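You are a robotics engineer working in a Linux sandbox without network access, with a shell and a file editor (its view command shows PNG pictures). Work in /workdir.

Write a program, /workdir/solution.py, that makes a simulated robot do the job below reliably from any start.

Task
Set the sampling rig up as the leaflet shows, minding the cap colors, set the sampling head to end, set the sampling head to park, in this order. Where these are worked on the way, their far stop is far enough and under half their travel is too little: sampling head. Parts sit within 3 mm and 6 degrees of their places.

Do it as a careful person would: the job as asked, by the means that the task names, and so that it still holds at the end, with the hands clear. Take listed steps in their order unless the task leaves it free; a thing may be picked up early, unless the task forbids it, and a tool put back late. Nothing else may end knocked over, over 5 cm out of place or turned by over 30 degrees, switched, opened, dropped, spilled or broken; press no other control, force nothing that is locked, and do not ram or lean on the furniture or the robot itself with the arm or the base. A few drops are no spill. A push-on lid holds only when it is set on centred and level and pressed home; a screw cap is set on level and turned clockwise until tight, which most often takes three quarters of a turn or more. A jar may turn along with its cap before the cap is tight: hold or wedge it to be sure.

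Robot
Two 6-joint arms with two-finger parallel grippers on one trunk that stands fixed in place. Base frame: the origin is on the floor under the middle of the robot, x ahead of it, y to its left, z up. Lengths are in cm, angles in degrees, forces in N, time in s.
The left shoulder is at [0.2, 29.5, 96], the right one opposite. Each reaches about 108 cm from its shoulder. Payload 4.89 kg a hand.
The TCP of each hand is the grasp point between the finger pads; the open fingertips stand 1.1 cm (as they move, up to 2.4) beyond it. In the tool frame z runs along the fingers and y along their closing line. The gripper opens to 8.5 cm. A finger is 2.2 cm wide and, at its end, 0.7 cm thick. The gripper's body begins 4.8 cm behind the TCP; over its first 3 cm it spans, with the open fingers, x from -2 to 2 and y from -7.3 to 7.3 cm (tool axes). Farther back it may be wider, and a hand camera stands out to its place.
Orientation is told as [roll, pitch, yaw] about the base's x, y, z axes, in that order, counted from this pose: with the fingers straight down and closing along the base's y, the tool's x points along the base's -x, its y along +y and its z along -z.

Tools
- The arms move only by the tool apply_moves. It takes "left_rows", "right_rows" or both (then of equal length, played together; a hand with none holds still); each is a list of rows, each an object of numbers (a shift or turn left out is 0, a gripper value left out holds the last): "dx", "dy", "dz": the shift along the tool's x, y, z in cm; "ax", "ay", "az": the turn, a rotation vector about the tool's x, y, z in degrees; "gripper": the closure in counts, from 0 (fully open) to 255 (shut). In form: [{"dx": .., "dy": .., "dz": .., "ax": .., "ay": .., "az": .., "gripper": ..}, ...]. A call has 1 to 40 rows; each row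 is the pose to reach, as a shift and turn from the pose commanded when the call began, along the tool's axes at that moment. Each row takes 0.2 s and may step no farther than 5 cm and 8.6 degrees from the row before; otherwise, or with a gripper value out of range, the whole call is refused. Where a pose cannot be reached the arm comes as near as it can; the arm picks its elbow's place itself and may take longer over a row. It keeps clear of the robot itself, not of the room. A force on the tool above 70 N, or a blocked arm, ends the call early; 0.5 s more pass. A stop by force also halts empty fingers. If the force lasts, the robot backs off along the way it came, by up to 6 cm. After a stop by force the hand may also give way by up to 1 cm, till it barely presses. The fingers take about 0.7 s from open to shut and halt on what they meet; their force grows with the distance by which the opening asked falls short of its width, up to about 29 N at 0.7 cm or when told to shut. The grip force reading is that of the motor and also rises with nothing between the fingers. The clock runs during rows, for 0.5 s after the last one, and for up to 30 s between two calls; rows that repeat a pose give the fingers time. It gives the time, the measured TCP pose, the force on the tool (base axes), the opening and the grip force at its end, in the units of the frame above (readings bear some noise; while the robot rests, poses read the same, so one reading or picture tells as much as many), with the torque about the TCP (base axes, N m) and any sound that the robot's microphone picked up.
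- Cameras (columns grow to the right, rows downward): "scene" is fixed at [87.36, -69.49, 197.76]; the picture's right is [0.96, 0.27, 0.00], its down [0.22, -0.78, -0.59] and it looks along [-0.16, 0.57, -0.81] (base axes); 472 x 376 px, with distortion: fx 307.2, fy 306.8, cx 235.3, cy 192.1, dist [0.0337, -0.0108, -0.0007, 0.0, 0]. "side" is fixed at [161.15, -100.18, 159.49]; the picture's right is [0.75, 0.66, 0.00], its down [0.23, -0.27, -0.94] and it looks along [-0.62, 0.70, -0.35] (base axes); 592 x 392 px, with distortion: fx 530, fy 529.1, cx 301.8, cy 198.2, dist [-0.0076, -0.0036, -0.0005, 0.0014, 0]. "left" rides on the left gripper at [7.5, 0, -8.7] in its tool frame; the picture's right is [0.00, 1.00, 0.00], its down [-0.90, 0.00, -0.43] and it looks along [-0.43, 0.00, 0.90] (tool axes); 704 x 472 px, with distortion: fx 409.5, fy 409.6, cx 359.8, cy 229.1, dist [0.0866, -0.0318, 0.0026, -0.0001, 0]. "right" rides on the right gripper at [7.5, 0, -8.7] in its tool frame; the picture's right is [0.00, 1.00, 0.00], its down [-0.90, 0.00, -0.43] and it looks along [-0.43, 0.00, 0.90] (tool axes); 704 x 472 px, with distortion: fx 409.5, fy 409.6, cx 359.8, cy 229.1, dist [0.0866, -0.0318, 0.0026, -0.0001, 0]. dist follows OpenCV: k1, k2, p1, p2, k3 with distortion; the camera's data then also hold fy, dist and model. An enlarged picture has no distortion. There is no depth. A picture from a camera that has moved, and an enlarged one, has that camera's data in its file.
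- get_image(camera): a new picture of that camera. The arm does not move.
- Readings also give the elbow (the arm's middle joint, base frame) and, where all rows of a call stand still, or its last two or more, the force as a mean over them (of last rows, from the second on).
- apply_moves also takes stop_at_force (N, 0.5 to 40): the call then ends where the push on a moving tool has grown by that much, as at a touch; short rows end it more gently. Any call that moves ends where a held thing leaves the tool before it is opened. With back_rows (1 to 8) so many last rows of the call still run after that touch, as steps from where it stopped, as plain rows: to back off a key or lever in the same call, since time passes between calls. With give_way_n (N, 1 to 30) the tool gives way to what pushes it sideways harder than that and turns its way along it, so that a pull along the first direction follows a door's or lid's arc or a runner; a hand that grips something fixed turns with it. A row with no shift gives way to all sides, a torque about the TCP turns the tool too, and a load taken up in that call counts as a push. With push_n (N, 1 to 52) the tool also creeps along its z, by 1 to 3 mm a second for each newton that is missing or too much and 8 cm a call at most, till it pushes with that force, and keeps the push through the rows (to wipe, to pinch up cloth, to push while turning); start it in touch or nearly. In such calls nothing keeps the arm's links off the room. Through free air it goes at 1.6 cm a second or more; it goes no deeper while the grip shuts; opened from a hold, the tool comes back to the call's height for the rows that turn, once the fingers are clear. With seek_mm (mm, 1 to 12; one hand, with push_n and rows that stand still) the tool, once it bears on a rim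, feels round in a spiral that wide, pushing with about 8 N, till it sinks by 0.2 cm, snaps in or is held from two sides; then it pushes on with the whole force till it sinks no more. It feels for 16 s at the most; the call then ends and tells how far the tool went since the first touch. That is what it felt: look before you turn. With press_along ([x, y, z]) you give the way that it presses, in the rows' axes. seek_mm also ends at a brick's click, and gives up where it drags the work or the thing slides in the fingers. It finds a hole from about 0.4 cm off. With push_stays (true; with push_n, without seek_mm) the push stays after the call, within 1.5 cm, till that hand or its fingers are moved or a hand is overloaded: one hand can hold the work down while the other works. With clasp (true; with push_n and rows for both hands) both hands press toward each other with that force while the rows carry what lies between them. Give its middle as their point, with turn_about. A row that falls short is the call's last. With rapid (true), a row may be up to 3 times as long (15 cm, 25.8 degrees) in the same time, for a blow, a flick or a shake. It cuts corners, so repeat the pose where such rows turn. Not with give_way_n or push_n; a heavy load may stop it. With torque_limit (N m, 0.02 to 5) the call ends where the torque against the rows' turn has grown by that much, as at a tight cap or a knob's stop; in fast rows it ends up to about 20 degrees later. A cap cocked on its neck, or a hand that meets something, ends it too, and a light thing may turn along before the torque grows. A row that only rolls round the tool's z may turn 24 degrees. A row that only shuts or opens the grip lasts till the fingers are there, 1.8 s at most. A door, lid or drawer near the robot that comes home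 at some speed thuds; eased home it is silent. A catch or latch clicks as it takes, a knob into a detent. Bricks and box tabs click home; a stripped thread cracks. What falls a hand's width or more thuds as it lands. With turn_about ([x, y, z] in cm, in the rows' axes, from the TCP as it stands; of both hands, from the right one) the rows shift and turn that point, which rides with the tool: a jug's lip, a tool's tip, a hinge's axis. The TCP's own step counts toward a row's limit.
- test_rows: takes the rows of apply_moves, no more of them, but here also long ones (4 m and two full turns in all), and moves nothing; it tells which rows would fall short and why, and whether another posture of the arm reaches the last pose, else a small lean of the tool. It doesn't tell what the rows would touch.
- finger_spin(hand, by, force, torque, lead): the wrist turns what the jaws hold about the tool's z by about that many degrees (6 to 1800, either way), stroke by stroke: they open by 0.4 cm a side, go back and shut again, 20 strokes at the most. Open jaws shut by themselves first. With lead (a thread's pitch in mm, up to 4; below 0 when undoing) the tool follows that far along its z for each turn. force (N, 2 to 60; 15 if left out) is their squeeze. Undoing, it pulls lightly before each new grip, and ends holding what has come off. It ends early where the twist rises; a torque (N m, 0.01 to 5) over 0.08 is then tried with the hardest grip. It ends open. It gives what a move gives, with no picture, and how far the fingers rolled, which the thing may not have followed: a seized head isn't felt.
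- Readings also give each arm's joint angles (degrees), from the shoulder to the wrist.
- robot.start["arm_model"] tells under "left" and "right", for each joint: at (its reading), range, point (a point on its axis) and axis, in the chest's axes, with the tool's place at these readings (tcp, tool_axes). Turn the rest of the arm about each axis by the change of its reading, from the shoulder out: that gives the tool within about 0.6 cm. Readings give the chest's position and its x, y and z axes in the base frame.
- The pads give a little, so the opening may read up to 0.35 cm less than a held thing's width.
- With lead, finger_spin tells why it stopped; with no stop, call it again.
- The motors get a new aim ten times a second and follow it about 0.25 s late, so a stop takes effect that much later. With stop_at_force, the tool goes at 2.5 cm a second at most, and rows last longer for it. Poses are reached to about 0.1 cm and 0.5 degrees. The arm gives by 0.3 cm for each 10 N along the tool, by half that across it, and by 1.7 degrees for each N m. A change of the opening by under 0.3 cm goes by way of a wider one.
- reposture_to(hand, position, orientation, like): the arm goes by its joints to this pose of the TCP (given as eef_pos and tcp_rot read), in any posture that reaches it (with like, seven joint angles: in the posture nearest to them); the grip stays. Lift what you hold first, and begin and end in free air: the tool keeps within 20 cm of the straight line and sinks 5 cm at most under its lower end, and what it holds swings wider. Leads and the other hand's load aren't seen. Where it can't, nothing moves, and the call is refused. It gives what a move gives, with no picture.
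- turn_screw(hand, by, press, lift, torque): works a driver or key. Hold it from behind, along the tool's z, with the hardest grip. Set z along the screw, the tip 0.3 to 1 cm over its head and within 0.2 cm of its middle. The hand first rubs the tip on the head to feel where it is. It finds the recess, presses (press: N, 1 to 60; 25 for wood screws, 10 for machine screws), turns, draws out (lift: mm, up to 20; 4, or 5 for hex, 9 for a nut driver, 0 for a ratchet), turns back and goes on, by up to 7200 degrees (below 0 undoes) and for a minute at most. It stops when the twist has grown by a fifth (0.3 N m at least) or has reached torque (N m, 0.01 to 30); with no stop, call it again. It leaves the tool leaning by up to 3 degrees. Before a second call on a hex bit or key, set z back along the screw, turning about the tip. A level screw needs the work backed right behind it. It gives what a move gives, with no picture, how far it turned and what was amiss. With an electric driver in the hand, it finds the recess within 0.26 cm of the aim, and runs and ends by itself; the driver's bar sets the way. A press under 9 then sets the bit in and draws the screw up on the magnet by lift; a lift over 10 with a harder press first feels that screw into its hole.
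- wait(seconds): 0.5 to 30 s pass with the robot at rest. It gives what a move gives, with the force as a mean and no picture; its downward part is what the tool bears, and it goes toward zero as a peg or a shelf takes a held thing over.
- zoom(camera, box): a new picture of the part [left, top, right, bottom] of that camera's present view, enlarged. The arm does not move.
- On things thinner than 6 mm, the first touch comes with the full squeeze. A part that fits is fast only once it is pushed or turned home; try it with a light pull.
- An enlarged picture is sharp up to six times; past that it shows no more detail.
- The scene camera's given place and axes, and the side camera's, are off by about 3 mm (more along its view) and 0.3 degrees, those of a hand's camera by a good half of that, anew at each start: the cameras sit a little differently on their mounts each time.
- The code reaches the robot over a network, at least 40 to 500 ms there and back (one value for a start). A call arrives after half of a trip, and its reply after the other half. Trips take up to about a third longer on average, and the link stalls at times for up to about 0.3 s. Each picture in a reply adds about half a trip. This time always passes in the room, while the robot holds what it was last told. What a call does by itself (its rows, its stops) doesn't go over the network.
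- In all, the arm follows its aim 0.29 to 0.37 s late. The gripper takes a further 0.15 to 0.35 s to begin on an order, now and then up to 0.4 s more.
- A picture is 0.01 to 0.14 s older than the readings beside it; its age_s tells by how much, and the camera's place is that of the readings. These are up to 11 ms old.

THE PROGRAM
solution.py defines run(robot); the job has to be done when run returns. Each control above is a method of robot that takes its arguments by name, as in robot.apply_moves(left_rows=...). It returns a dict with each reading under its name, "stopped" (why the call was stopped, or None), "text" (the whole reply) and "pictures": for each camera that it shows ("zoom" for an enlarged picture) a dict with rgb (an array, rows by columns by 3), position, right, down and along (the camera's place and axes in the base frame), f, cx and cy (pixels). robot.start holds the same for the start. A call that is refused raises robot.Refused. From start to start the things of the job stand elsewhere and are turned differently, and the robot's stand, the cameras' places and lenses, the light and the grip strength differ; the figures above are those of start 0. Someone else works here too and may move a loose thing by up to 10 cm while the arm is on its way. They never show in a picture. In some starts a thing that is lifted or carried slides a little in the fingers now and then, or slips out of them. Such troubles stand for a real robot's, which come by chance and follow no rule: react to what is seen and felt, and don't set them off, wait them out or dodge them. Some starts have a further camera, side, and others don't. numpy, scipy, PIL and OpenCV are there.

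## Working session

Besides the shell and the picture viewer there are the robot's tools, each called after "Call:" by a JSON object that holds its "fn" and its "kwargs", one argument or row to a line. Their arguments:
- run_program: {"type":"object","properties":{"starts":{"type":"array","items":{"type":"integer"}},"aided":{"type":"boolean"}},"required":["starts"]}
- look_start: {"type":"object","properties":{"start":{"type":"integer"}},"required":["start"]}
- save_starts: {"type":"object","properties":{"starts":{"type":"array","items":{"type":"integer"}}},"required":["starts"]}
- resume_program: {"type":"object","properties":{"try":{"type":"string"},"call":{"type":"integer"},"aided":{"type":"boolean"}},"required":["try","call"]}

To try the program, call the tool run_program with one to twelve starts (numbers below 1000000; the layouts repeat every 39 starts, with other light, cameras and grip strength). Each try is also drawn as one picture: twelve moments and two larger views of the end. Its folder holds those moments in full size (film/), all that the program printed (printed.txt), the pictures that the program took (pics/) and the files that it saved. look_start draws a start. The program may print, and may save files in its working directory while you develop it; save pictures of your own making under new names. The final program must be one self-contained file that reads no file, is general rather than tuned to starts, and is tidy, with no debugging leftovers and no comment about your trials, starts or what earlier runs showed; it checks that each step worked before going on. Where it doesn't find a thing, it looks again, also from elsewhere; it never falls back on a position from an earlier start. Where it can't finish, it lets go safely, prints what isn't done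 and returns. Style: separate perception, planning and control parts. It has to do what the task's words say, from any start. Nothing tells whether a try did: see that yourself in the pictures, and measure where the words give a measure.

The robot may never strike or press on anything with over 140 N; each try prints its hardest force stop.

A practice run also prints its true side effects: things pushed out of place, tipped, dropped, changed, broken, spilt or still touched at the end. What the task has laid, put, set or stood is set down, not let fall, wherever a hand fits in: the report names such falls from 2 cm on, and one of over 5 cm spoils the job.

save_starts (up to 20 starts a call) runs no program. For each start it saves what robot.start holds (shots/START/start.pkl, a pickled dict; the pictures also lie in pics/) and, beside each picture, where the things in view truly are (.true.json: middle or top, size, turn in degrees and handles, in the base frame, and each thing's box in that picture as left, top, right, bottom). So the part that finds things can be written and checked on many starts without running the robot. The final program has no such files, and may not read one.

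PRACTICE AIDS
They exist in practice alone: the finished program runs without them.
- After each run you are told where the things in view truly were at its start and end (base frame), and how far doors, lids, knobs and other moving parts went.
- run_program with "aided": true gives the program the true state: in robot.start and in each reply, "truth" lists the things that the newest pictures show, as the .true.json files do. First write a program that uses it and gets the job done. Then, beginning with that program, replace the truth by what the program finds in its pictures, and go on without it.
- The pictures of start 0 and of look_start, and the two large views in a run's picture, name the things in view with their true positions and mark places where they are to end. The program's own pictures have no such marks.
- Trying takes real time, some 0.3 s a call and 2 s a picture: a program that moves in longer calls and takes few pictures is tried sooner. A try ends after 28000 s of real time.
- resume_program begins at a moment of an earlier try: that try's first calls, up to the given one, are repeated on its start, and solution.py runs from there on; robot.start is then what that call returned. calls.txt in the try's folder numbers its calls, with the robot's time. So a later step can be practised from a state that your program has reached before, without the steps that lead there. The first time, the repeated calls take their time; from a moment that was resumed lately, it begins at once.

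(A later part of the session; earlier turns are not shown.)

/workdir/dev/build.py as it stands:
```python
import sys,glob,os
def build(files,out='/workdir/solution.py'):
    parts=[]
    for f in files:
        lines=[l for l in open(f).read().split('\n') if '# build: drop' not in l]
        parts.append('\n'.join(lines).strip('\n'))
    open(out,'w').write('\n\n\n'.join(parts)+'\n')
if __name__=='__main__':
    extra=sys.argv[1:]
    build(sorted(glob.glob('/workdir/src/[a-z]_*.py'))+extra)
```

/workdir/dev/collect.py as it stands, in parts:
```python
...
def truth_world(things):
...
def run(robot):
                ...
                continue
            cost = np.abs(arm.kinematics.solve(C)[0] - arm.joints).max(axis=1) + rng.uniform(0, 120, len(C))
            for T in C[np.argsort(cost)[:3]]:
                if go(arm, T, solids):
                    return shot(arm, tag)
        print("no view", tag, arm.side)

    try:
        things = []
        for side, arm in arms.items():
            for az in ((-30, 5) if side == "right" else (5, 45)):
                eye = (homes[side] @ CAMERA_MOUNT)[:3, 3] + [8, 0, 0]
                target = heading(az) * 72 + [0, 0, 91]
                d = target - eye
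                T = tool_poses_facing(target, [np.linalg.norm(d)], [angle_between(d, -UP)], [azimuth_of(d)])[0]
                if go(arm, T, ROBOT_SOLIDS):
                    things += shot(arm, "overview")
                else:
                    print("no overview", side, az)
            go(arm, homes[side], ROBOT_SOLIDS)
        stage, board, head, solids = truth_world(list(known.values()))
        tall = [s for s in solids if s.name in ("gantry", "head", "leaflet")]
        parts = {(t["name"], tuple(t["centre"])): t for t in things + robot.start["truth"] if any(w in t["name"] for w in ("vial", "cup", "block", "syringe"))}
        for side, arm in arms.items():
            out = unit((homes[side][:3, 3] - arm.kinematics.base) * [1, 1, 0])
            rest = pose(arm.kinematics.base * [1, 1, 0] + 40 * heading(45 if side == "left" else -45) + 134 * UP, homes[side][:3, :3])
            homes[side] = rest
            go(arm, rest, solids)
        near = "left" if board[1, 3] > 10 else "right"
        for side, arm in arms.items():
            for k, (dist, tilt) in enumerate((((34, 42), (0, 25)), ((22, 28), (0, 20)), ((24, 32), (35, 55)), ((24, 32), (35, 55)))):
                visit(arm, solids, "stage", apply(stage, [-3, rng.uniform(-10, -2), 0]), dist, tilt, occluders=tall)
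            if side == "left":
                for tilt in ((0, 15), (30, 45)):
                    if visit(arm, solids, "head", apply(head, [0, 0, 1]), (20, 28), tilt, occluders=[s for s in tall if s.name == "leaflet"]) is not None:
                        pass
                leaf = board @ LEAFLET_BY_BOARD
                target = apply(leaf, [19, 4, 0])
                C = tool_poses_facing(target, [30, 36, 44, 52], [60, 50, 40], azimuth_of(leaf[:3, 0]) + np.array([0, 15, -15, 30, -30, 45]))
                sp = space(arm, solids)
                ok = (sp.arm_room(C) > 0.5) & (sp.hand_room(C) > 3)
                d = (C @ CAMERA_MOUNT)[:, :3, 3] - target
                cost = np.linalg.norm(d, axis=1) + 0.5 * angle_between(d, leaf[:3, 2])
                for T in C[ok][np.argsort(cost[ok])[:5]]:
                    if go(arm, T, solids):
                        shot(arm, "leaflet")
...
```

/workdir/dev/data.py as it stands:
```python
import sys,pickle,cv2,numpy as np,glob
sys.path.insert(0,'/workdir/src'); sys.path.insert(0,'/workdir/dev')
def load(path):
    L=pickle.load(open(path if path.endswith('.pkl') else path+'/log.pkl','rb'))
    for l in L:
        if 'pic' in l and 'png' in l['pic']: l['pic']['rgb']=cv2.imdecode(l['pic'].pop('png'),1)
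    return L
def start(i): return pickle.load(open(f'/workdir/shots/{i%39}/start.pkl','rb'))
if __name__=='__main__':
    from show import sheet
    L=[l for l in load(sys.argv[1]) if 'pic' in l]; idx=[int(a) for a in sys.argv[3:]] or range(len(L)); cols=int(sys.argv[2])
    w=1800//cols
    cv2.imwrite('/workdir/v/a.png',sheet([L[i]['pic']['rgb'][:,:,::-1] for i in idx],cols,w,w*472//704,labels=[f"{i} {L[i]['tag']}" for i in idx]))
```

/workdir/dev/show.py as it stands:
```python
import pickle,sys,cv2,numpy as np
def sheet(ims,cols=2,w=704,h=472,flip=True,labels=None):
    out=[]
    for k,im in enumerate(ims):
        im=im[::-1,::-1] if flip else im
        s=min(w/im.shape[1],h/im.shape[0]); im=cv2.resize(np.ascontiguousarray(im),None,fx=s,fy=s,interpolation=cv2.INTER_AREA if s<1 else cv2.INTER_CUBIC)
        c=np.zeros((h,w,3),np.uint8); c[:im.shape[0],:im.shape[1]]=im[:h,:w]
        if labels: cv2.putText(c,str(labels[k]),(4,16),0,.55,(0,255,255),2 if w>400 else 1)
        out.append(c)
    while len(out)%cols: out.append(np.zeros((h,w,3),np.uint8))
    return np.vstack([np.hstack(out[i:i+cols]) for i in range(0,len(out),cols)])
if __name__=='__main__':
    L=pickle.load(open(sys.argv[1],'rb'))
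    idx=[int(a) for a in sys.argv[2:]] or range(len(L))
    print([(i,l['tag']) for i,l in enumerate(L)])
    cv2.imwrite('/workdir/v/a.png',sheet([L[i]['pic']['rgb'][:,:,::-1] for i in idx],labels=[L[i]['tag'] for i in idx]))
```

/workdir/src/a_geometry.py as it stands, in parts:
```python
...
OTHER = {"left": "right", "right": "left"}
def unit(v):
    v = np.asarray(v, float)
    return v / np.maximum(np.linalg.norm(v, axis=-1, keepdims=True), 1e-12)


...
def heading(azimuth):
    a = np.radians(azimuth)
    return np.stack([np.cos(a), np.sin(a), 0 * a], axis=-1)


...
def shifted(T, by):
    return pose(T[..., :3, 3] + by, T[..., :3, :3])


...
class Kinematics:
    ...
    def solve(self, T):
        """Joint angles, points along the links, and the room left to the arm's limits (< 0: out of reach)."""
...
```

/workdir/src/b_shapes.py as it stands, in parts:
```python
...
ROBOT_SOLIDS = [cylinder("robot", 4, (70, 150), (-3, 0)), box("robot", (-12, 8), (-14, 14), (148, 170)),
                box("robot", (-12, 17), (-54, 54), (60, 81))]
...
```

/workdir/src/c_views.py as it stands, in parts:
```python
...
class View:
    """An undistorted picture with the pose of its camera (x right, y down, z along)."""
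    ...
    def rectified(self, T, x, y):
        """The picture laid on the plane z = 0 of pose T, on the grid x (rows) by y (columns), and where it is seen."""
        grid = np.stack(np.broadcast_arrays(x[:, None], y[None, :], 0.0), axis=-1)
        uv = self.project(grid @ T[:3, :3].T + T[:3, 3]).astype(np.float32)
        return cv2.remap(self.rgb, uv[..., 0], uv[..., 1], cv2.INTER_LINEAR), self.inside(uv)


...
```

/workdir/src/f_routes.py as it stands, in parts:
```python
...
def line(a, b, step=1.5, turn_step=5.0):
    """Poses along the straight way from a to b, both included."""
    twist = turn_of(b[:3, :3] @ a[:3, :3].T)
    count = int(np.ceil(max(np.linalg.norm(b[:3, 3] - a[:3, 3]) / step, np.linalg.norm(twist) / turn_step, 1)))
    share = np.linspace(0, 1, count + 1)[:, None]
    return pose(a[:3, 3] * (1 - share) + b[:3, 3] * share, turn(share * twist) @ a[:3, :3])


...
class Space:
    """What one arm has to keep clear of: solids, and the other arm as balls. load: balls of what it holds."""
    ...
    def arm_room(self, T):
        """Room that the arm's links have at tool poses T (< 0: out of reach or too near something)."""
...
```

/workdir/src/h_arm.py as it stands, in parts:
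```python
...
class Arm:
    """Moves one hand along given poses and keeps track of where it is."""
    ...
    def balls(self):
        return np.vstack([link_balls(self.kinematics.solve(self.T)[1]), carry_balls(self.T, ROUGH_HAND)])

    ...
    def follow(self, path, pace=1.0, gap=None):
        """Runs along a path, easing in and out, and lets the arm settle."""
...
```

View /workdir/v/a.png

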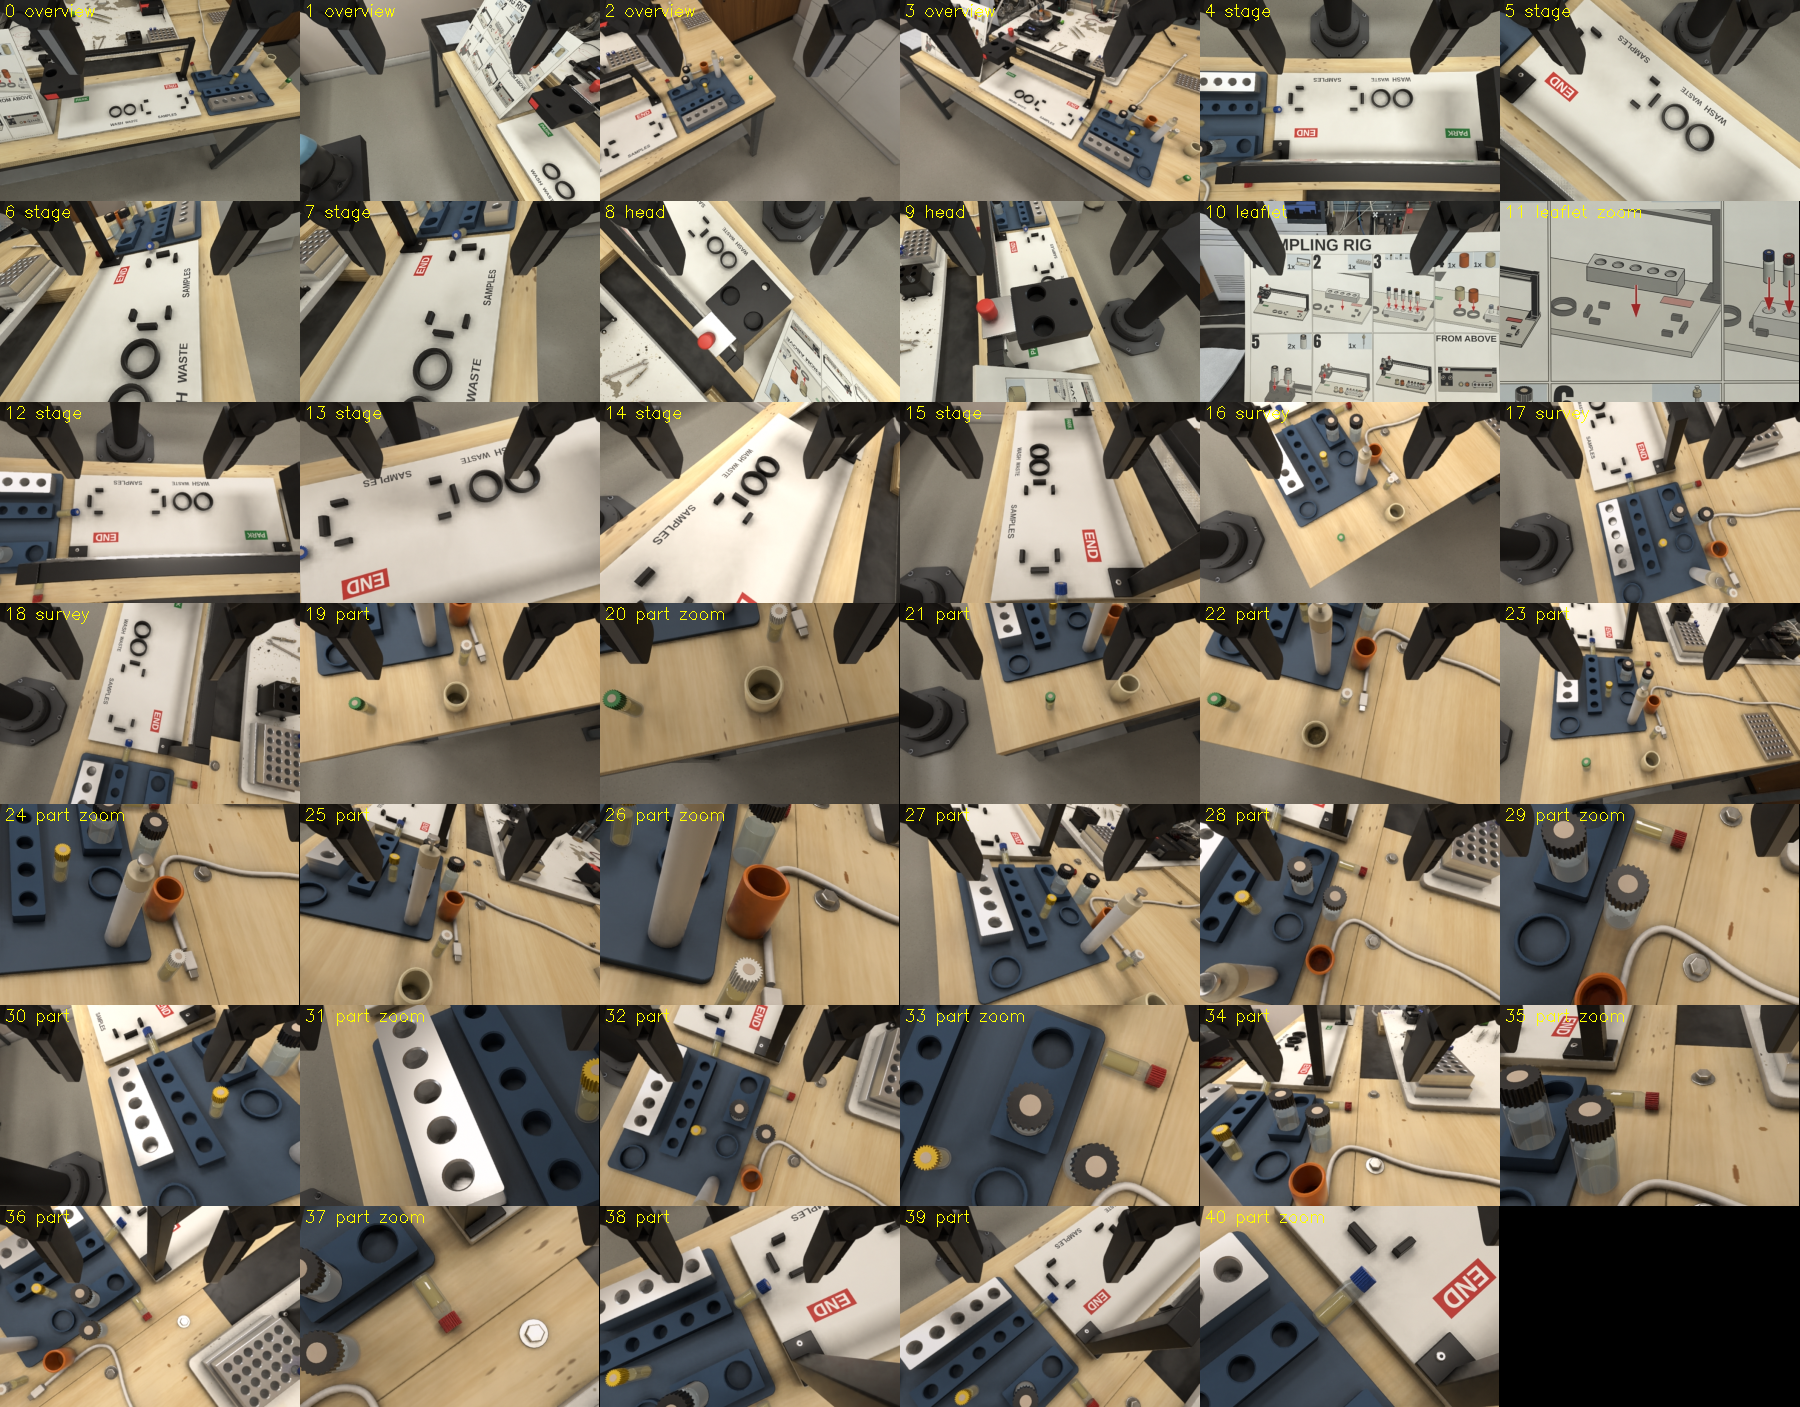

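```bash
cd /workdir; python3 - <<'E'
import sys; sys.path.insert(0,'dev')
from data import *
from h_arm import *
for i in range(39):
    s=start(i)
    class R: start=s
    A={side:Arm(R,side) for side in ('left','right')}
    out=[]
    for side,a in A.items():
        sp=Space(a.kinematics,ROBOT_SOLIDS,A[OTHER[side]].balls())
        out+=[a.T[:3,3].round(),a.kinematics.solve(a.T)[2].round(1),sp.arm_room(a.T[None]).round(1)]
    if i in (4,19,14,0) or min(out[2],out[5])<1: print(i,*out)
print(s['arm_model']['left']['range'])
E
ls runs/007_start43
```

```text
0 [ 37.  13. 134.] 12.1 [3.] [ 33. -20. 134.] 11.1 [3.]
4 [ 31.  36. 134.] 1.8 [1.8] [ 38.   6. 134.] 3.7 [3.]
14 [ 39.   3. 134.] 7.5 [3.] [ 32. -22. 138.] 9.0 [3.]
19 [ 26.  39. 134.] -3.3 [-3.3] [ 39.   1. 134.] 5.7 [3.]
[[-170.0, 170.0], [-95.0, 112.0], [0.0, 0.0], [2.0, 164.0], [-66.0, 273.0], [-170.0, 170.0], [-175.0, 175.0]]
calls.txt
film
film.png
log.pkl
pics
printed.txt
solution.py
```

View /workdir/runs/007_start43/film.png

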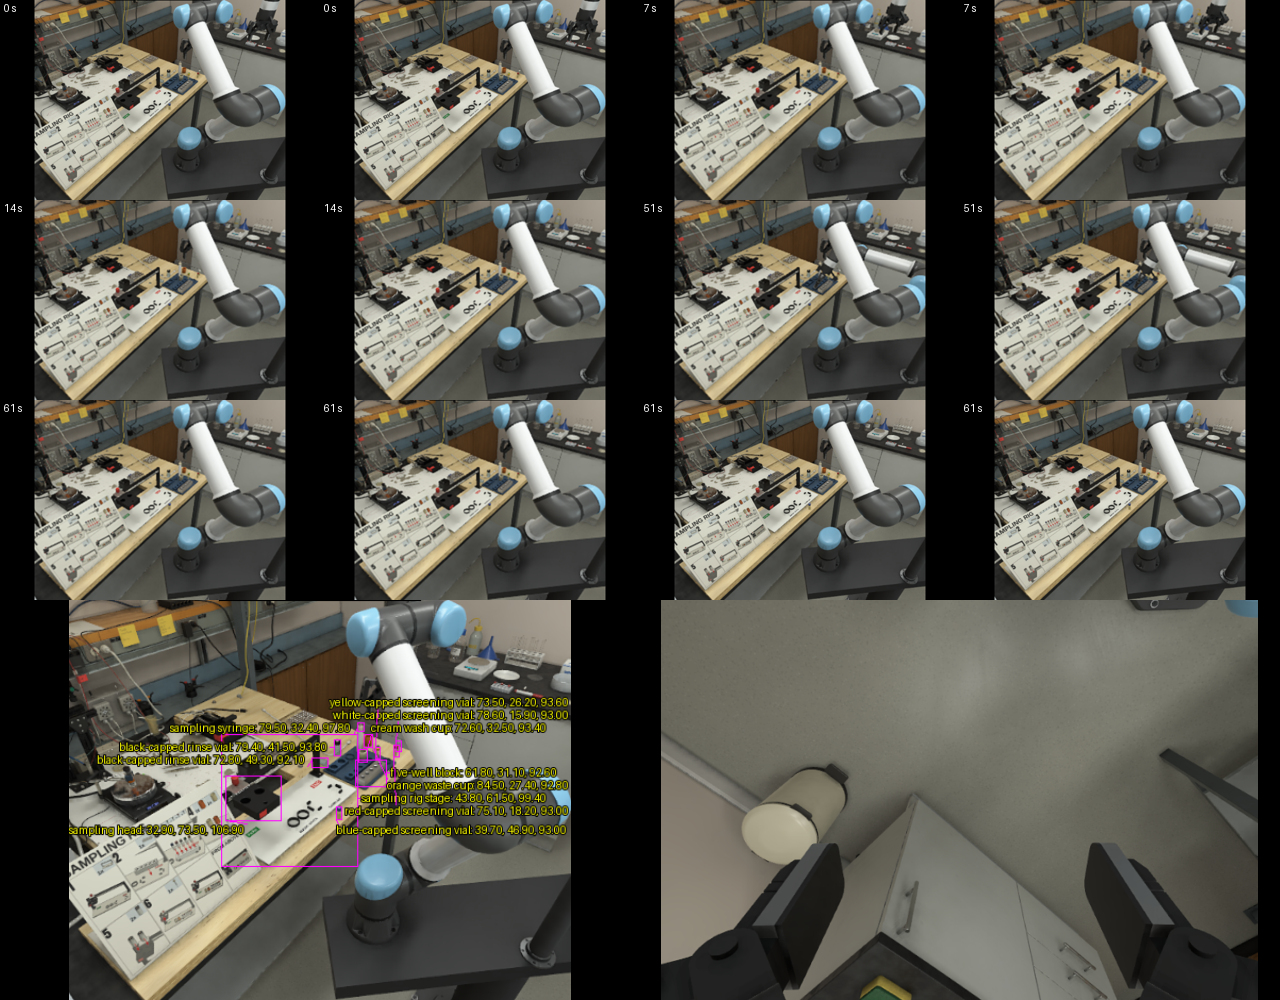

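```bash
cd /workdir; python3 - <<'E'
p='dev/collect.py'; s=open(p).read()
s=s.replace("""        things = []
""","""        things = []
        for side, arm in arms.items():
            out = (arm.T[:3, 3] - arm.kinematics.base) * [1, 1, 0]
            if np.linalg.norm(out) < 33:
                print("draw out", side, arm.T[:3, 3])
                arm.follow(line(arm.aim, shifted(arm.aim, 33 * unit(out) - out)))
                homes[side] = arm.T
""").replace("[19, 4, 0]","[19, -5, 0]").replace("40 * heading(45 if side == \"left\" else -45)","38 * heading(55 if side == \"left\" else -55)")
s=s.replace("[:16]","[:13]")
open(p,'w').write(s)
E
python3 dev/build.py dev/collect.py
```

```text
(no output)
```

Call:
{"fn": "run_program", "kwargs": {
  "starts": [43,53,58,40,41,47],
  "aided": true
}}

```text
start 43: the program ran to its end; ended at 119 s after 72 calls; force stops 0; side effects: none; picture: runs/008_start43/film.png
truly, at the start (base frame, cm): sampling rig stage middle [43.8, 61.5, 99.4], turned -45.0 degrees; five-well block middle [61.8, 31.1, 92.6], turned -45.0 degrees; green-capped screening vial middle [79.7, 25.0, 91.4], turned -130.0 degrees; white-capped screening vial middle [78.6, 15.9, 93.0], turned 130.0 degrees; yellow-capped screening vial middle [73.5, 26.2, 93.6], turned 72.0 degrees; red-capped screening vial middle [75.1, 18.2, 93.0], turned 74.0 degrees; blue-capped screening vial middle [39.7, 46.9, 93.0], turned -86.0 degrees; black-capped rinse vial middle [72.8, 49.3, 92.1], turned -42.0 degrees; black-capped rinse vial middle [79.4, 41.5, 93.8], turned -55.0 degrees; cream wash cup middle [72.6, 32.5, 93.4], turned 134.0 degrees; orange waste cup middle [84.5, 27.4, 92.8], turned -40.0 degrees; sampling syringe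 middle [79.5, 32.4, 97.8], turned -45.0 degrees; sampling head middle [32.9, 73.5, 106.9], slid to 0.0 (shut 0.0, open 32.4)
truly, at the end (base frame, cm): sampling rig stage middle [43.8, 61.5, 99.4], turned -45.0 degrees; five-well block middle [61.8, 31.1, 92.6], turned -45.0 degrees; yellow-capped screening vial middle [73.5, 26.2, 93.6], turned 72.0 degrees; red-capped screening vial middle [75.1, 18.2, 93.0], turned 74.0 degrees; blue-capped screening vial middle [39.7, 46.9, 93.0], turned -86.0 degrees; black-capped rinse vial middle [72.8, 49.3, 92.1], turned -42.0 degrees; black-capped rinse vial middle [79.4, 41.5, 93.8], turned -55.0 degrees; cream wash cup middle [72.6, 32.5, 93.4], turned 134.0 degrees; orange waste cup middle [84.5, 27.4, 92.8], turned -40.0 degrees; sampling syringe middle [79.5, 32.4, 97.8], turned -45.0 degrees; sampling head middle [32.9, 73.5, 106.9], slid to 0.0 (shut 0.0, open 32.4); rig leaflet middle [11.6, 94.4, 104.0], turned -45.0 degrees
truly, parts that move: sampling head slides from 0 (shut) to 324 (open) mm: 0 at the start, 0 to 0 on the way, 0 at the end; hotplate power switch turns from -12 (shut) to 12 (open) degrees: 12 at the start, 12 to 12 on the way, 12 at the end; stir knob turns from 0 (shut) to 270 (open) degrees: 0 at the start, 0 to 0 on the way, 0 at the end
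draw out left [ 29.42  37.22 133.89]
no view stage right
no view stage right
36 pictures 6 s cpu

start 53: the program ran to its end; ended at 152 s after 77 calls; force stops 0; side effects: none; picture: runs/008_start53/film.png
truly, at the start (base frame, cm): sampling rig stage middle [71.0, 2.7, 99.4], turned 93.0 degrees; five-well block middle [60.7, -31.7, 92.6], turned -90.0 degrees; green-capped screening vial middle [60.2, -50.0, 93.0], turned 63.0 degrees; white-capped screening vial middle [57.3, -17.8, 93.0], turned 169.0 degrees; yellow-capped screening vial middle [66.9, -53.5, 93.0], turned -19.0 degrees; red-capped screening vial middle [79.9, -30.1, 93.0], turned -52.0 degrees; blue-capped screening vial middle [68.9, -36.3, 93.6], turned -68.0 degrees; black-capped rinse vial middle [70.1, -30.7, 94.4], turned -115.0 degrees; black-capped rinse vial middle [69.5, -24.3, 94.4], turned -150.0 degrees; cream wash cup middle [79.7, -39.5, 92.8], turned 134.0 degrees; orange waste cup middle [77.0, -51.8, 92.8], turned -107.0 degrees; sampling syringe middle [74.1, -43.3, 97.8], turned -90.0 degrees; sampling head middle [71.2, -13.5, 106.9], slid to 0.0 (shut 0.0, open 32.4)
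truly, at the end (base frame, cm): sampling rig stage middle [71.0, 2.7, 99.4], turned 93.0 degrees; five-well block middle [60.7, -31.7, 92.6], turned -90.0 degrees; green-capped screening vial middle [60.2, -50.0, 93.0], turned 63.0 degrees; white-capped screening vial middle [57.3, -17.8, 93.0], turned 169.0 degrees; yellow-capped screening vial middle [66.9, -53.5, 93.0], turned -19.0 degrees; red-capped screening vial middle [79.9, -30.1, 93.0], turned -52.0 degrees; blue-capped screening vial middle [68.9, -36.3, 93.6], turned -68.0 degrees; black-capped rinse vial middle [70.1, -30.7, 94.4], turned -115.0 degrees; black-capped rinse vial middle [69.5, -24.3, 94.4], turned -150.0 degrees; cream wash cup middle [79.7, -39.5, 92.8], turned 134.0 degrees; orange waste cup middle [77.0, -51.8, 92.8], turned -107.0 degrees; sampling syringe middle [74.1, -43.3, 97.8], turned -90.0 degrees; sampling head middle [71.2, -13.5, 106.9], slid to 0.0 (shut 0.0, open 32.4)
truly, parts that move: sampling head slides from 0 (shut) to 324 (open) mm: 0 at the start, 0 to 0 on the way, 0 at the end; hotplate power switch turns from -12 (shut) to 12 (open) degrees: 12 at the start, 12 to 12 on the way, 12 at the end; stir knob turns from 0 (shut) to 270 (open) degrees: 0 at the start, 0 to 0 on the way, 0 at the end
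no view part right
40 pictures 7 s cpu

start 58: the program ran to its end; ended at 121 s after 69 calls; force stops 0; side effects: none; picture: runs/008_start58/film.png
truly, at the start (base frame, cm): sampling rig stage middle [50.9, 54.4, 99.4], turned -45.0 degrees; five-well block middle [68.9, 24.0, 92.6], turned -45.0 degrees; green-capped screening vial middle [84.7, 31.0, 93.6], turned 176.0 degrees; white-capped screening vial middle [90.4, 13.7, 93.0], turned -176.0 degrees; yellow-capped screening vial middle [79.9, 16.0, 93.6], turned 137.0 degrees; red-capped screening vial middle [85.3, 13.1, 93.0], turned -28.0 degrees; blue-capped screening vial middle [77.5, 42.4, 93.0], turned 138.0 degrees; black-capped rinse vial middle [54.1, 32.5, 93.8], turned 138.0 degrees; black-capped rinse vial middle [77.1, 28.7, 94.4], turned 101.0 degrees; cream wash cup middle [92.4, 20.2, 92.8], turned -37.0 degrees; orange waste cup middle [89.1, 29.7, 93.1], turned 131.0 degrees; sampling syringe middle [86.5, 25.3, 97.8], turned -45.0 degrees; sampling head middle [39.9, 66.4, 106.9], slid to 0.0 (shut 0.0, open 32.4)
truly, at the end (base frame, cm): sampling rig stage middle [50.9, 54.4, 99.4], turned -45.0 degrees; five-well block middle [68.9, 24.0, 92.6], turned -45.0 degrees; green-capped screening vial middle [84.7, 31.0, 93.6], turned 176.0 degrees; white-capped screening vial middle [90.4, 13.7, 93.0], turned -176.0 degrees; yellow-capped screening vial middle [79.9, 16.0, 93.6], turned 137.0 degrees; red-capped screening vial middle [85.3, 13.1, 93.0], turned -28.0 degrees; blue-capped screening vial middle [77.5, 42.4, 93.0], turned 138.0 degrees; black-capped rinse vial middle [54.1, 32.5, 93.8], turned 138.0 degrees; black-capped rinse vial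 middle [77.1, 28.7, 94.4], turned 101.0 degrees; cream wash cup middle [92.4, 20.2, 92.8], turned -37.0 degrees; orange waste cup middle [89.1, 29.7, 93.1], turned 131.0 degrees; sampling syringe middle [86.5, 25.3, 97.8], turned -45.0 degrees; sampling head middle [39.9, 66.4, 106.9], slid to 0.0 (shut 0.0, open 32.4); rig leaflet middle [19.1, 88.0, 104.0], turned -46.0 degrees
truly, parts that move: sampling head slides from 0 (shut) to 324 (open) mm: 0 at the start, 0 to 0 on the way, 0 at the end; stir knob turns from 0 (shut) to 270 (open) degrees: 0 at the start, 0 to 0 on the way, 0 at the end
draw out left [ 23.04  31.22 133.85]
no overview left 5
no view stage right
no view stage right
35 pictures 6 s cpu

start 40: the program ran to its end; ended at 164 s after 76 calls; force stops 0; side effects: none; picture: runs/008_start40/film.png
truly, at the start (base frame, cm): sampling rig stage middle [64.5, 17.5, 99.4], turned -90.0 degrees; five-well block middle [54.0, -15.6, 92.6], turned -68.0 degrees; green-capped screening vial middle [66.1, -9.1, 93.6], turned 75.0 degrees; white-capped screening vial middle [56.6, -34.0, 93.0], turned -180.0 degrees; yellow-capped screening vial middle [65.1, -16.1, 93.6], turned 150.0 degrees; red-capped screening vial middle [74.8, -25.6, 93.0], turned -19.0 degrees; blue-capped screening vial middle [51.5, 6.0, 93.0], turned 125.0 degrees; black-capped rinse vial middle [75.7, -15.7, 92.1], turned 91.0 degrees; black-capped rinse vial middle [60.9, -35.8, 93.8], turned -177.0 degrees; cream wash cup middle [52.6, -38.8, 92.8], turned -174.0 degrees; orange waste cup middle [72.7, -37.2, 92.8], turned 103.0 degrees; sampling syringe middle [69.1, -28.3, 97.8], turned -90.0 degrees; sampling head middle [65.2, 33.7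, 106.9], slid to 0.0 (shut 0.0, open 32.4)
truly, at the end (base frame, cm): sampling rig stage middle [64.5, 17.5, 99.4], turned -90.0 degrees; five-well block middle [54.0, -15.6, 92.6], turned -68.0 degrees; green-capped screening vial middle [66.1, -9.1, 93.6], turned 75.0 degrees; white-capped screening vial middle [56.6, -34.0, 93.0], turned -180.0 degrees; yellow-capped screening vial middle [65.1, -16.1, 93.6], turned 150.0 degrees; red-capped screening vial middle [74.8, -25.6, 93.0], turned -19.0 degrees; blue-capped screening vial middle [51.5, 6.0, 93.0], turned 125.0 degrees; black-capped rinse vial middle [75.7, -15.7, 92.1], turned 91.0 degrees; black-capped rinse vial middle [60.9, -35.8, 93.8], turned -177.0 degrees; cream wash cup middle [52.6, -38.8, 92.8], turned -174.0 degrees; orange waste cup middle [72.7, -37.2, 92.8], turned 103.0 degrees; sampling syringe middle [69.1, -28.3, 97.8], turned -90.0 degrees; sampling head middle [65.2, 33.7, 106.9], slid to 0.0 (shut 0.0, open 32.4)
truly, parts that move: sampling head slides from 0 (shut) to 324 (open) mm: 0 at the start, 0 to 0 on the way, 0 at the end
39 pictures 6 s cpu

start 41: the program ran to its end; ended at 153 s after 79 calls; force stops 0; side effects: none; picture: runs/008_start41/film.png
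truly, at the start (base frame, cm): sampling rig stage middle [59.5, 2.5, 99.4], turned -90.0 degrees; five-well block middle [50.7, -31.7, 92.6], turned -90.0 degrees; green-capped screening vial middle [61.2, -50.1, 93.0], turned 173.0 degrees; white-capped screening vial middle [59.5, -53.5, 93.0], turned 79.0 degrees; yellow-capped screening vial middle [70.7, -41.2, 93.0], turned -84.0 degrees; red-capped screening vial middle [58.3, -26.8, 93.6], turned 25.0 degrees; blue-capped screening vial middle [65.5, -51.3, 93.0], turned 50.0 degrees; black-capped rinse vial middle [60.8, -38.8, 94.4], turned 108.0 degrees; black-capped rinse vial middle [70.7, -32.1, 92.1], turned -77.0 degrees; cream wash cup middle [55.1, -45.6, 93.4], turned 115.0 degrees; orange waste cup middle [65.8, -47.7, 92.3], turned -86.0 degrees; sampling syringe middle [64.1, -43.3, 97.8], turned -90.0 degrees; sampling head middle [60.2, 18.7, 106.9], slid to 0.0 (shut 0.0, open 32.4)
truly, at the end (base frame, cm): sampling rig stage middle [59.5, 2.5, 99.4], turned -90.0 degrees; five-well block middle [50.7, -31.7, 92.6], turned -90.0 degrees; green-capped screening vial middle [61.2, -50.1, 93.0], turned 173.0 degrees; white-capped screening vial middle [59.5, -53.5, 93.0], turned 79.0 degrees; yellow-capped screening vial middle [70.7, -41.2, 93.0], turned -84.0 degrees; red-capped screening vial middle [58.3, -26.8, 93.6], turned 25.0 degrees; blue-capped screening vial middle [65.5, -51.3, 93.0], turned 50.0 degrees; black-capped rinse vial middle [60.8, -38.8, 94.4], turned 108.0 degrees; black-capped rinse vial middle [70.7, -32.1, 92.1], turned -77.0 degrees; cream wash cup middle [55.1, -45.6, 93.4], turned 115.0 degrees; orange waste cup middle [65.8, -47.7, 92.3], turned -86.0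 degrees; sampling syringe middle [64.1, -43.3, 97.8], turned -90.0 degrees; sampling head middle [60.2, 18.7, 106.9], slid to 0.0 (shut 0.0, open 32.4)
truly, parts that move: sampling head slides from 0 (shut) to 324 (open) mm: 0 at the start, 0 to 0 on the way, 0 at the end
draw out right [ 35.44 -31.52 136.49]
no view part right
40 pictures 7 s cpu

start 47: the program ran to its end; ended at 151 s after 72 calls; force stops 0; side effects: none; picture: runs/008_start47/film.png
truly, at the start (base frame, cm): sampling rig stage middle [69.5, 2.5, 99.4], turned -90.0 degrees; five-well block middle [58.9, -31.0, 92.6], turned -69.0 degrees; green-capped screening vial middle [67.0, -52.8, 93.0], turned 75.0 degrees; white-capped screening vial middle [55.5, -16.0, 93.0], turned -64.0 degrees; yellow-capped screening vial middle [55.2, -11.2, 93.0], turned -163.0 degrees; red-capped screening vial middle [80.2, -42.2, 93.0], turned 89.0 degrees; blue-capped screening vial middle [79.8, -37.9, 91.4], turned -90.0 degrees; black-capped rinse vial middle [69.8, -36.0, 94.4], turned 93.0 degrees; black-capped rinse vial middle [79.8, -53.7, 93.8], turned -29.0 degrees; cream wash cup middle [73.9, -50.9, 92.8], turned -98.0 degrees; orange waste cup middle [66.5, -47.6, 93.1], turned -12.0 degrees; sampling syringe middle [74.1, -43.3, 97.8], turned -90.0 degrees; sampling head middle [70.2, 18.7, 106.9], slid to 0.0 (shut 0.0, open 32.4)
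truly, at the end (base frame, cm): sampling rig stage middle [69.5, 2.5, 99.4], turned -90.0 degrees; five-well block middle [58.9, -31.0, 92.6], turned -69.0 degrees; green-capped screening vial middle [67.0, -52.8, 93.0], turned 75.0 degrees; white-capped screening vial middle [55.5, -16.0, 93.0], turned -64.0 degrees; yellow-capped screening vial middle [55.2, -11.2, 93.0], turned -163.0 degrees; red-capped screening vial middle [80.2, -42.2, 93.0], turned 89.0 degrees; blue-capped screening vial middle [79.8, -37.9, 91.4], turned -90.0 degrees; black-capped rinse vial middle [69.8, -36.0, 94.4], turned 93.0 degrees; black-capped rinse vial middle [79.8, -53.7, 93.8], turned -29.0 degrees; cream wash cup middle [73.9, -50.9, 92.8], turned -98.0 degrees; orange waste cup middle [66.5, -47.6, 93.1], turned -12.0 degrees; sampling syringe middle [74.1, -43.3, 97.8], turned -90.0 degrees; sampling head middle [70.2, 18.7, 106.9], slid to 0.0 (shut 0.0, open 32.4)
truly, parts that move: sampling head slides from 0 (shut) to 324 (open) mm: 0 at the start, 0 to 0 on the way, 0 at the end
no view part right
no view part right
37 pictures 6 s cpu
```

```bash
cd /workdir; python3 - <<'E'
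import sys; sys.path.insert(0,'dev')
from data import *
from show import sheet
ims=[];lab=[]
for r in sorted(glob.glob('runs/008_*')):
    for l in load(r):
        if l['tag'].startswith('leaflet'):
            ims.append(l['pic']['rgb'][:,:,::-1]); lab.append(r[9:])
            if l['tag']=='leaflet': print([t for t in l['truth'] if 'leaflet' in t['name']])
cv2.imwrite('v/a.png',sheet(ims,4,450,302,labels=lab))
E
```

```text
[{'name': 'rig leaflet', 'centre': [65.0, 63.5, 104.0], 'size': [42.0, 19.3, 26.5], 'yaw': -90.0, 'tilt': 0, 'foot_top_z': [90.7, 117.2]}]
[{'name': 'rig leaflet', 'centre': [60.0, 48.5, 104.0], 'size': [42.0, 19.3, 26.5], 'yaw': -90.0, 'tilt': 0, 'foot_top_z': [90.7, 117.2]}]
[{'name': 'rig leaflet', 'centre': [11.6, 94.4, 104.0], 'size': [42.0, 19.3, 26.5], 'yaw': -45.0, 'tilt': 0, 'foot_top_z': [90.7, 117.2]}]
[{'name': 'rig leaflet', 'centre': [70.0, 48.5, 104.0], 'size': [42.0, 19.3, 26.5], 'yaw': -90.0, 'tilt': 0, 'foot_top_z': [90.7, 117.2]}]
[{'name': 'rig leaflet', 'centre': [70.0, 48.5, 104.0], 'size': [42.0, 19.3, 26.5], 'yaw': -90.0, 'tilt': 0, 'foot_top_z': [90.7, 117.2]}]
[{'name': 'rig leaflet', 'centre': [19.1, 88.0, 104.0], 'size': [42.0, 19.3, 26.5], 'yaw': -46.0, 'tilt': 0, 'foot_top_z': [90.7, 117.2]}]
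```

View /workdir/v/a.png

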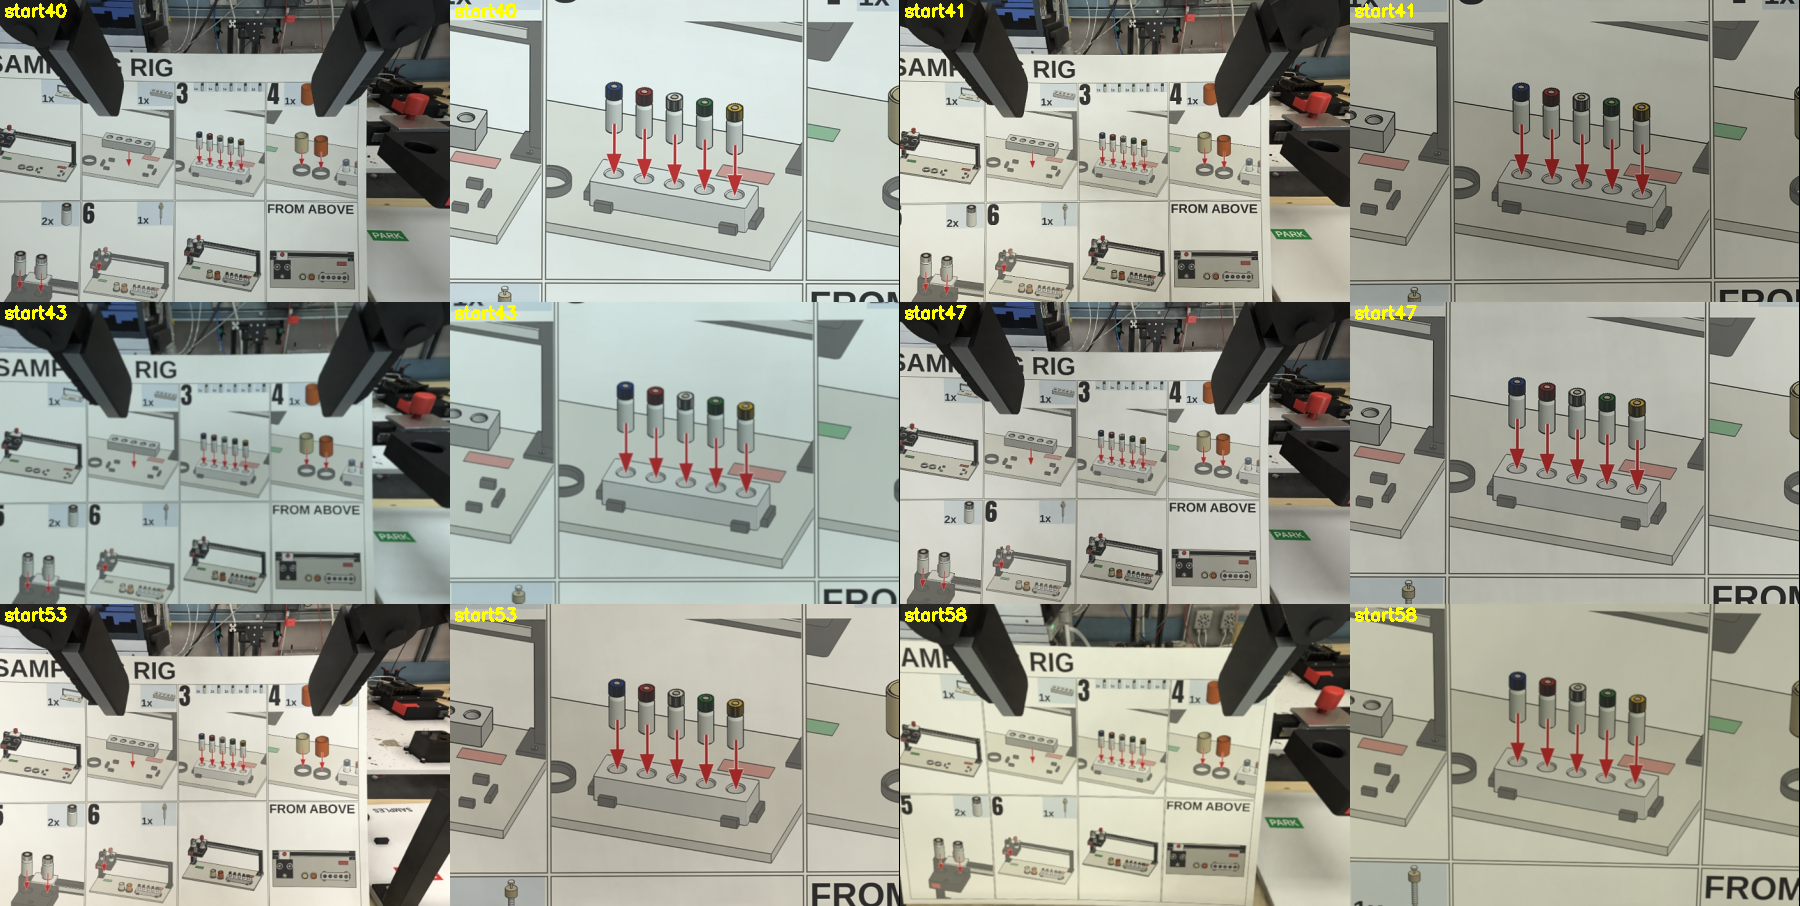

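```bash
cd /workdir; cat dev/fitstage.py; python3 - <<'E'
import sys; sys.path.insert(0,'dev')
from data import *
from collect import *
ims=[]
for r in sorted(glob.glob('runs/00[78]_*')):
    L=load(r)
    if len(L)<10: continue
    stage,board,head,solids=truth_world([t for l in L for t in l['truth']])
    row=[]
    for l in L:
        if l['tag']=='overview':
            v=View(l['pic']); im,ok=v.rectified(stage,np.arange(14,-14,-.2),np.arange(28,-55,-.2)); im[~ok]=0; row.append(im[:,:,::-1])
    while len(row)<4: row.append(0*row[0])
    ims.append(np.hstack(row))
cv2.imwrite('v/a.png',np.vstack(ims))
E
```

```text
import sys,pickle; sys.path[:0]=['/workdir/src','/workdir/dev']
from c_views import *
np.set_printoptions(precision=3,suppress=True,linewidth=160)
L=pickle.load(open('runs/006_start17/log.pkl','rb'))
views=[View(l['pic']) for l in L if l['tag'].startswith('stage')]
P=dict(z=92.3,ex=3.7,ey=-16.2,px=3.7,py=16.2,lw=1.,ll=2.5,rx=-4,r1=5.,r2=.2,ro=2.1,rh=.9,bx=-4,by=-11.8,si=2.1,so=2.75,sh=.85,sc=.2,sy=6.,sl=.8,ei=7.6,eo=8.25,el=1.2,hx=10.,hy=23.)
names=list(P)
def shapes(P):
    g=type('G',(),P); o=[]
    o.append(box_corners((g.ex-g.lw,g.ey-g.ll,0),(g.ex+g.lw,g.ey+g.ll,0))[::2]); o.append(box_corners((g.px-g.lw,g.py-g.ll,0),(g.px+g.lw,g.py+g.ll,0))[::2])
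    for r in (g.r1,g.r2): o.append(cylinder_corners(g.ro,0,g.rh,(g.rx,r)))
    for s in(1,-1):
        for t in (1,-1):
            prof=[(g.si,0),(g.si,g.sh-g.sc),(g.si+g.sc,g.sh),(g.so,g.sh),(g.so,0)]
            o.append(np.array([(g.bx+s*a,g.by+t*g.sy+u*g.sl,z) for a,z in prof for u in(1,-1)]))
        prof=[(g.ei,0),(g.ei,g.sh-g.sc),(g.ei+g.sc,g.sh),(g.eo,g.sh),(g.eo,0)]
        o.append(np.array([(g.bx+u*g.el,g.by+s*a,z) for a,z in prof for u in(1,-1)]))
    return [a+[59.5,22.5,g.z] for a in o]
def samples(view,C):
    uv=view.project(C); h=cv2.convexHull(uv.astype('f4'),clockwise=False,returnPoints=False)[:,0]; I=[]
    for a,b in zip(h,np.roll(h,-1)):
        d=uv[b]-uv[a]; n=max(1,int(np.linalg.norm(d)/3))
        for t in (np.arange(n)+.5)/n: I.append((a,b,t,*unit(d[::-1]*[1,-1])))
    I=np.array(I); return I[:,0].astype(int),I[:,1].astype(int),I[:,2:3],I[:,3:]
mount=np.zeros(6); x0=np.array([P[k] for k in names])
for it,reach in enumerate((.25,.2,.15,.12,.1)):
    S=shapes(P); obs=[]
    for vi,v in enumerate(views):
        v.T=nudged(v.reported,mount); img=-v.rgb.min(2).astype('f4')/255
        for k,C in enumerate(S):
            a,b,t,n=samples(v,C); uv=v.project(C[a]*(1-t)+C[b]*t); r=max(2,reach*v.scale_at(C[0]))
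            off,st=find_edges(img,uv,n,r); ok=v.inside(uv,8)&(st>.15)
            if ok.mean()>.5: obs.append((vi,k,a[ok],b[ok],t[ok],n[ok],(uv+off[:,None]*n)[ok]))
    x=np.r_[[P[k] for k in names],mount,0,0]
    def res(d):
        y=x+d; S=shapes(dict(zip(names,y))); Ts=[nudged(v.reported,y[-8:-2]) for v in views]
        return np.concatenate([dot(views[vi].project(S[k][a]*(1-t)+S[k][b]*t,Ts[vi])-f+(y[-2:] if views[vi].f>500 else 0),n) for vi,k,a,b,t,n,f in obs])
    d,H=robust_solve(res,len(x),lambda d:np.r_[((x+d)[:len(names)]-x0)*1,(x+d)[-8:-2]*[30,30,300,30,30,30],(x+d)[-2:]*100],.7)
    y=x+d; P=dict(zip(names,y)); mount=y[-8:-2]; r=res(d); print(np.median(abs(r)),len(r),mount,y[-2:])
print({k:round(float(v),3) for k,v in P.items()})
i=0
for vi in range(len(views)):
    n=sum(len(o[2]) for o in obs if o[0]==vi); N=np.vstack([o[5] for o in obs if o[0]==vi]); e=r[i:i+n]; ok=abs(e)<2; i+=n
    print(vi,views[vi].f,np.median(abs(e)).round(2),np.linalg.lstsq(N[ok],e[ok],rcond=None)[0]/views[vi].scale_at(S[2][0]))

ims=[]
for v in views[1:8:2]:
    im=v.rgb[:,:,::-1].copy()
    for C in shapes(P):
        uv=v.project(C); cv2.polylines(im,[np.round(cv2.convexHull(uv.astype('f4'))*16).astype(int)],True,(0,255,0),1,cv2.LINE_AA,4)
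    ims.append(im)
from show import sheet
cv2.imwrite('v/a.png',sheet(ims))
```

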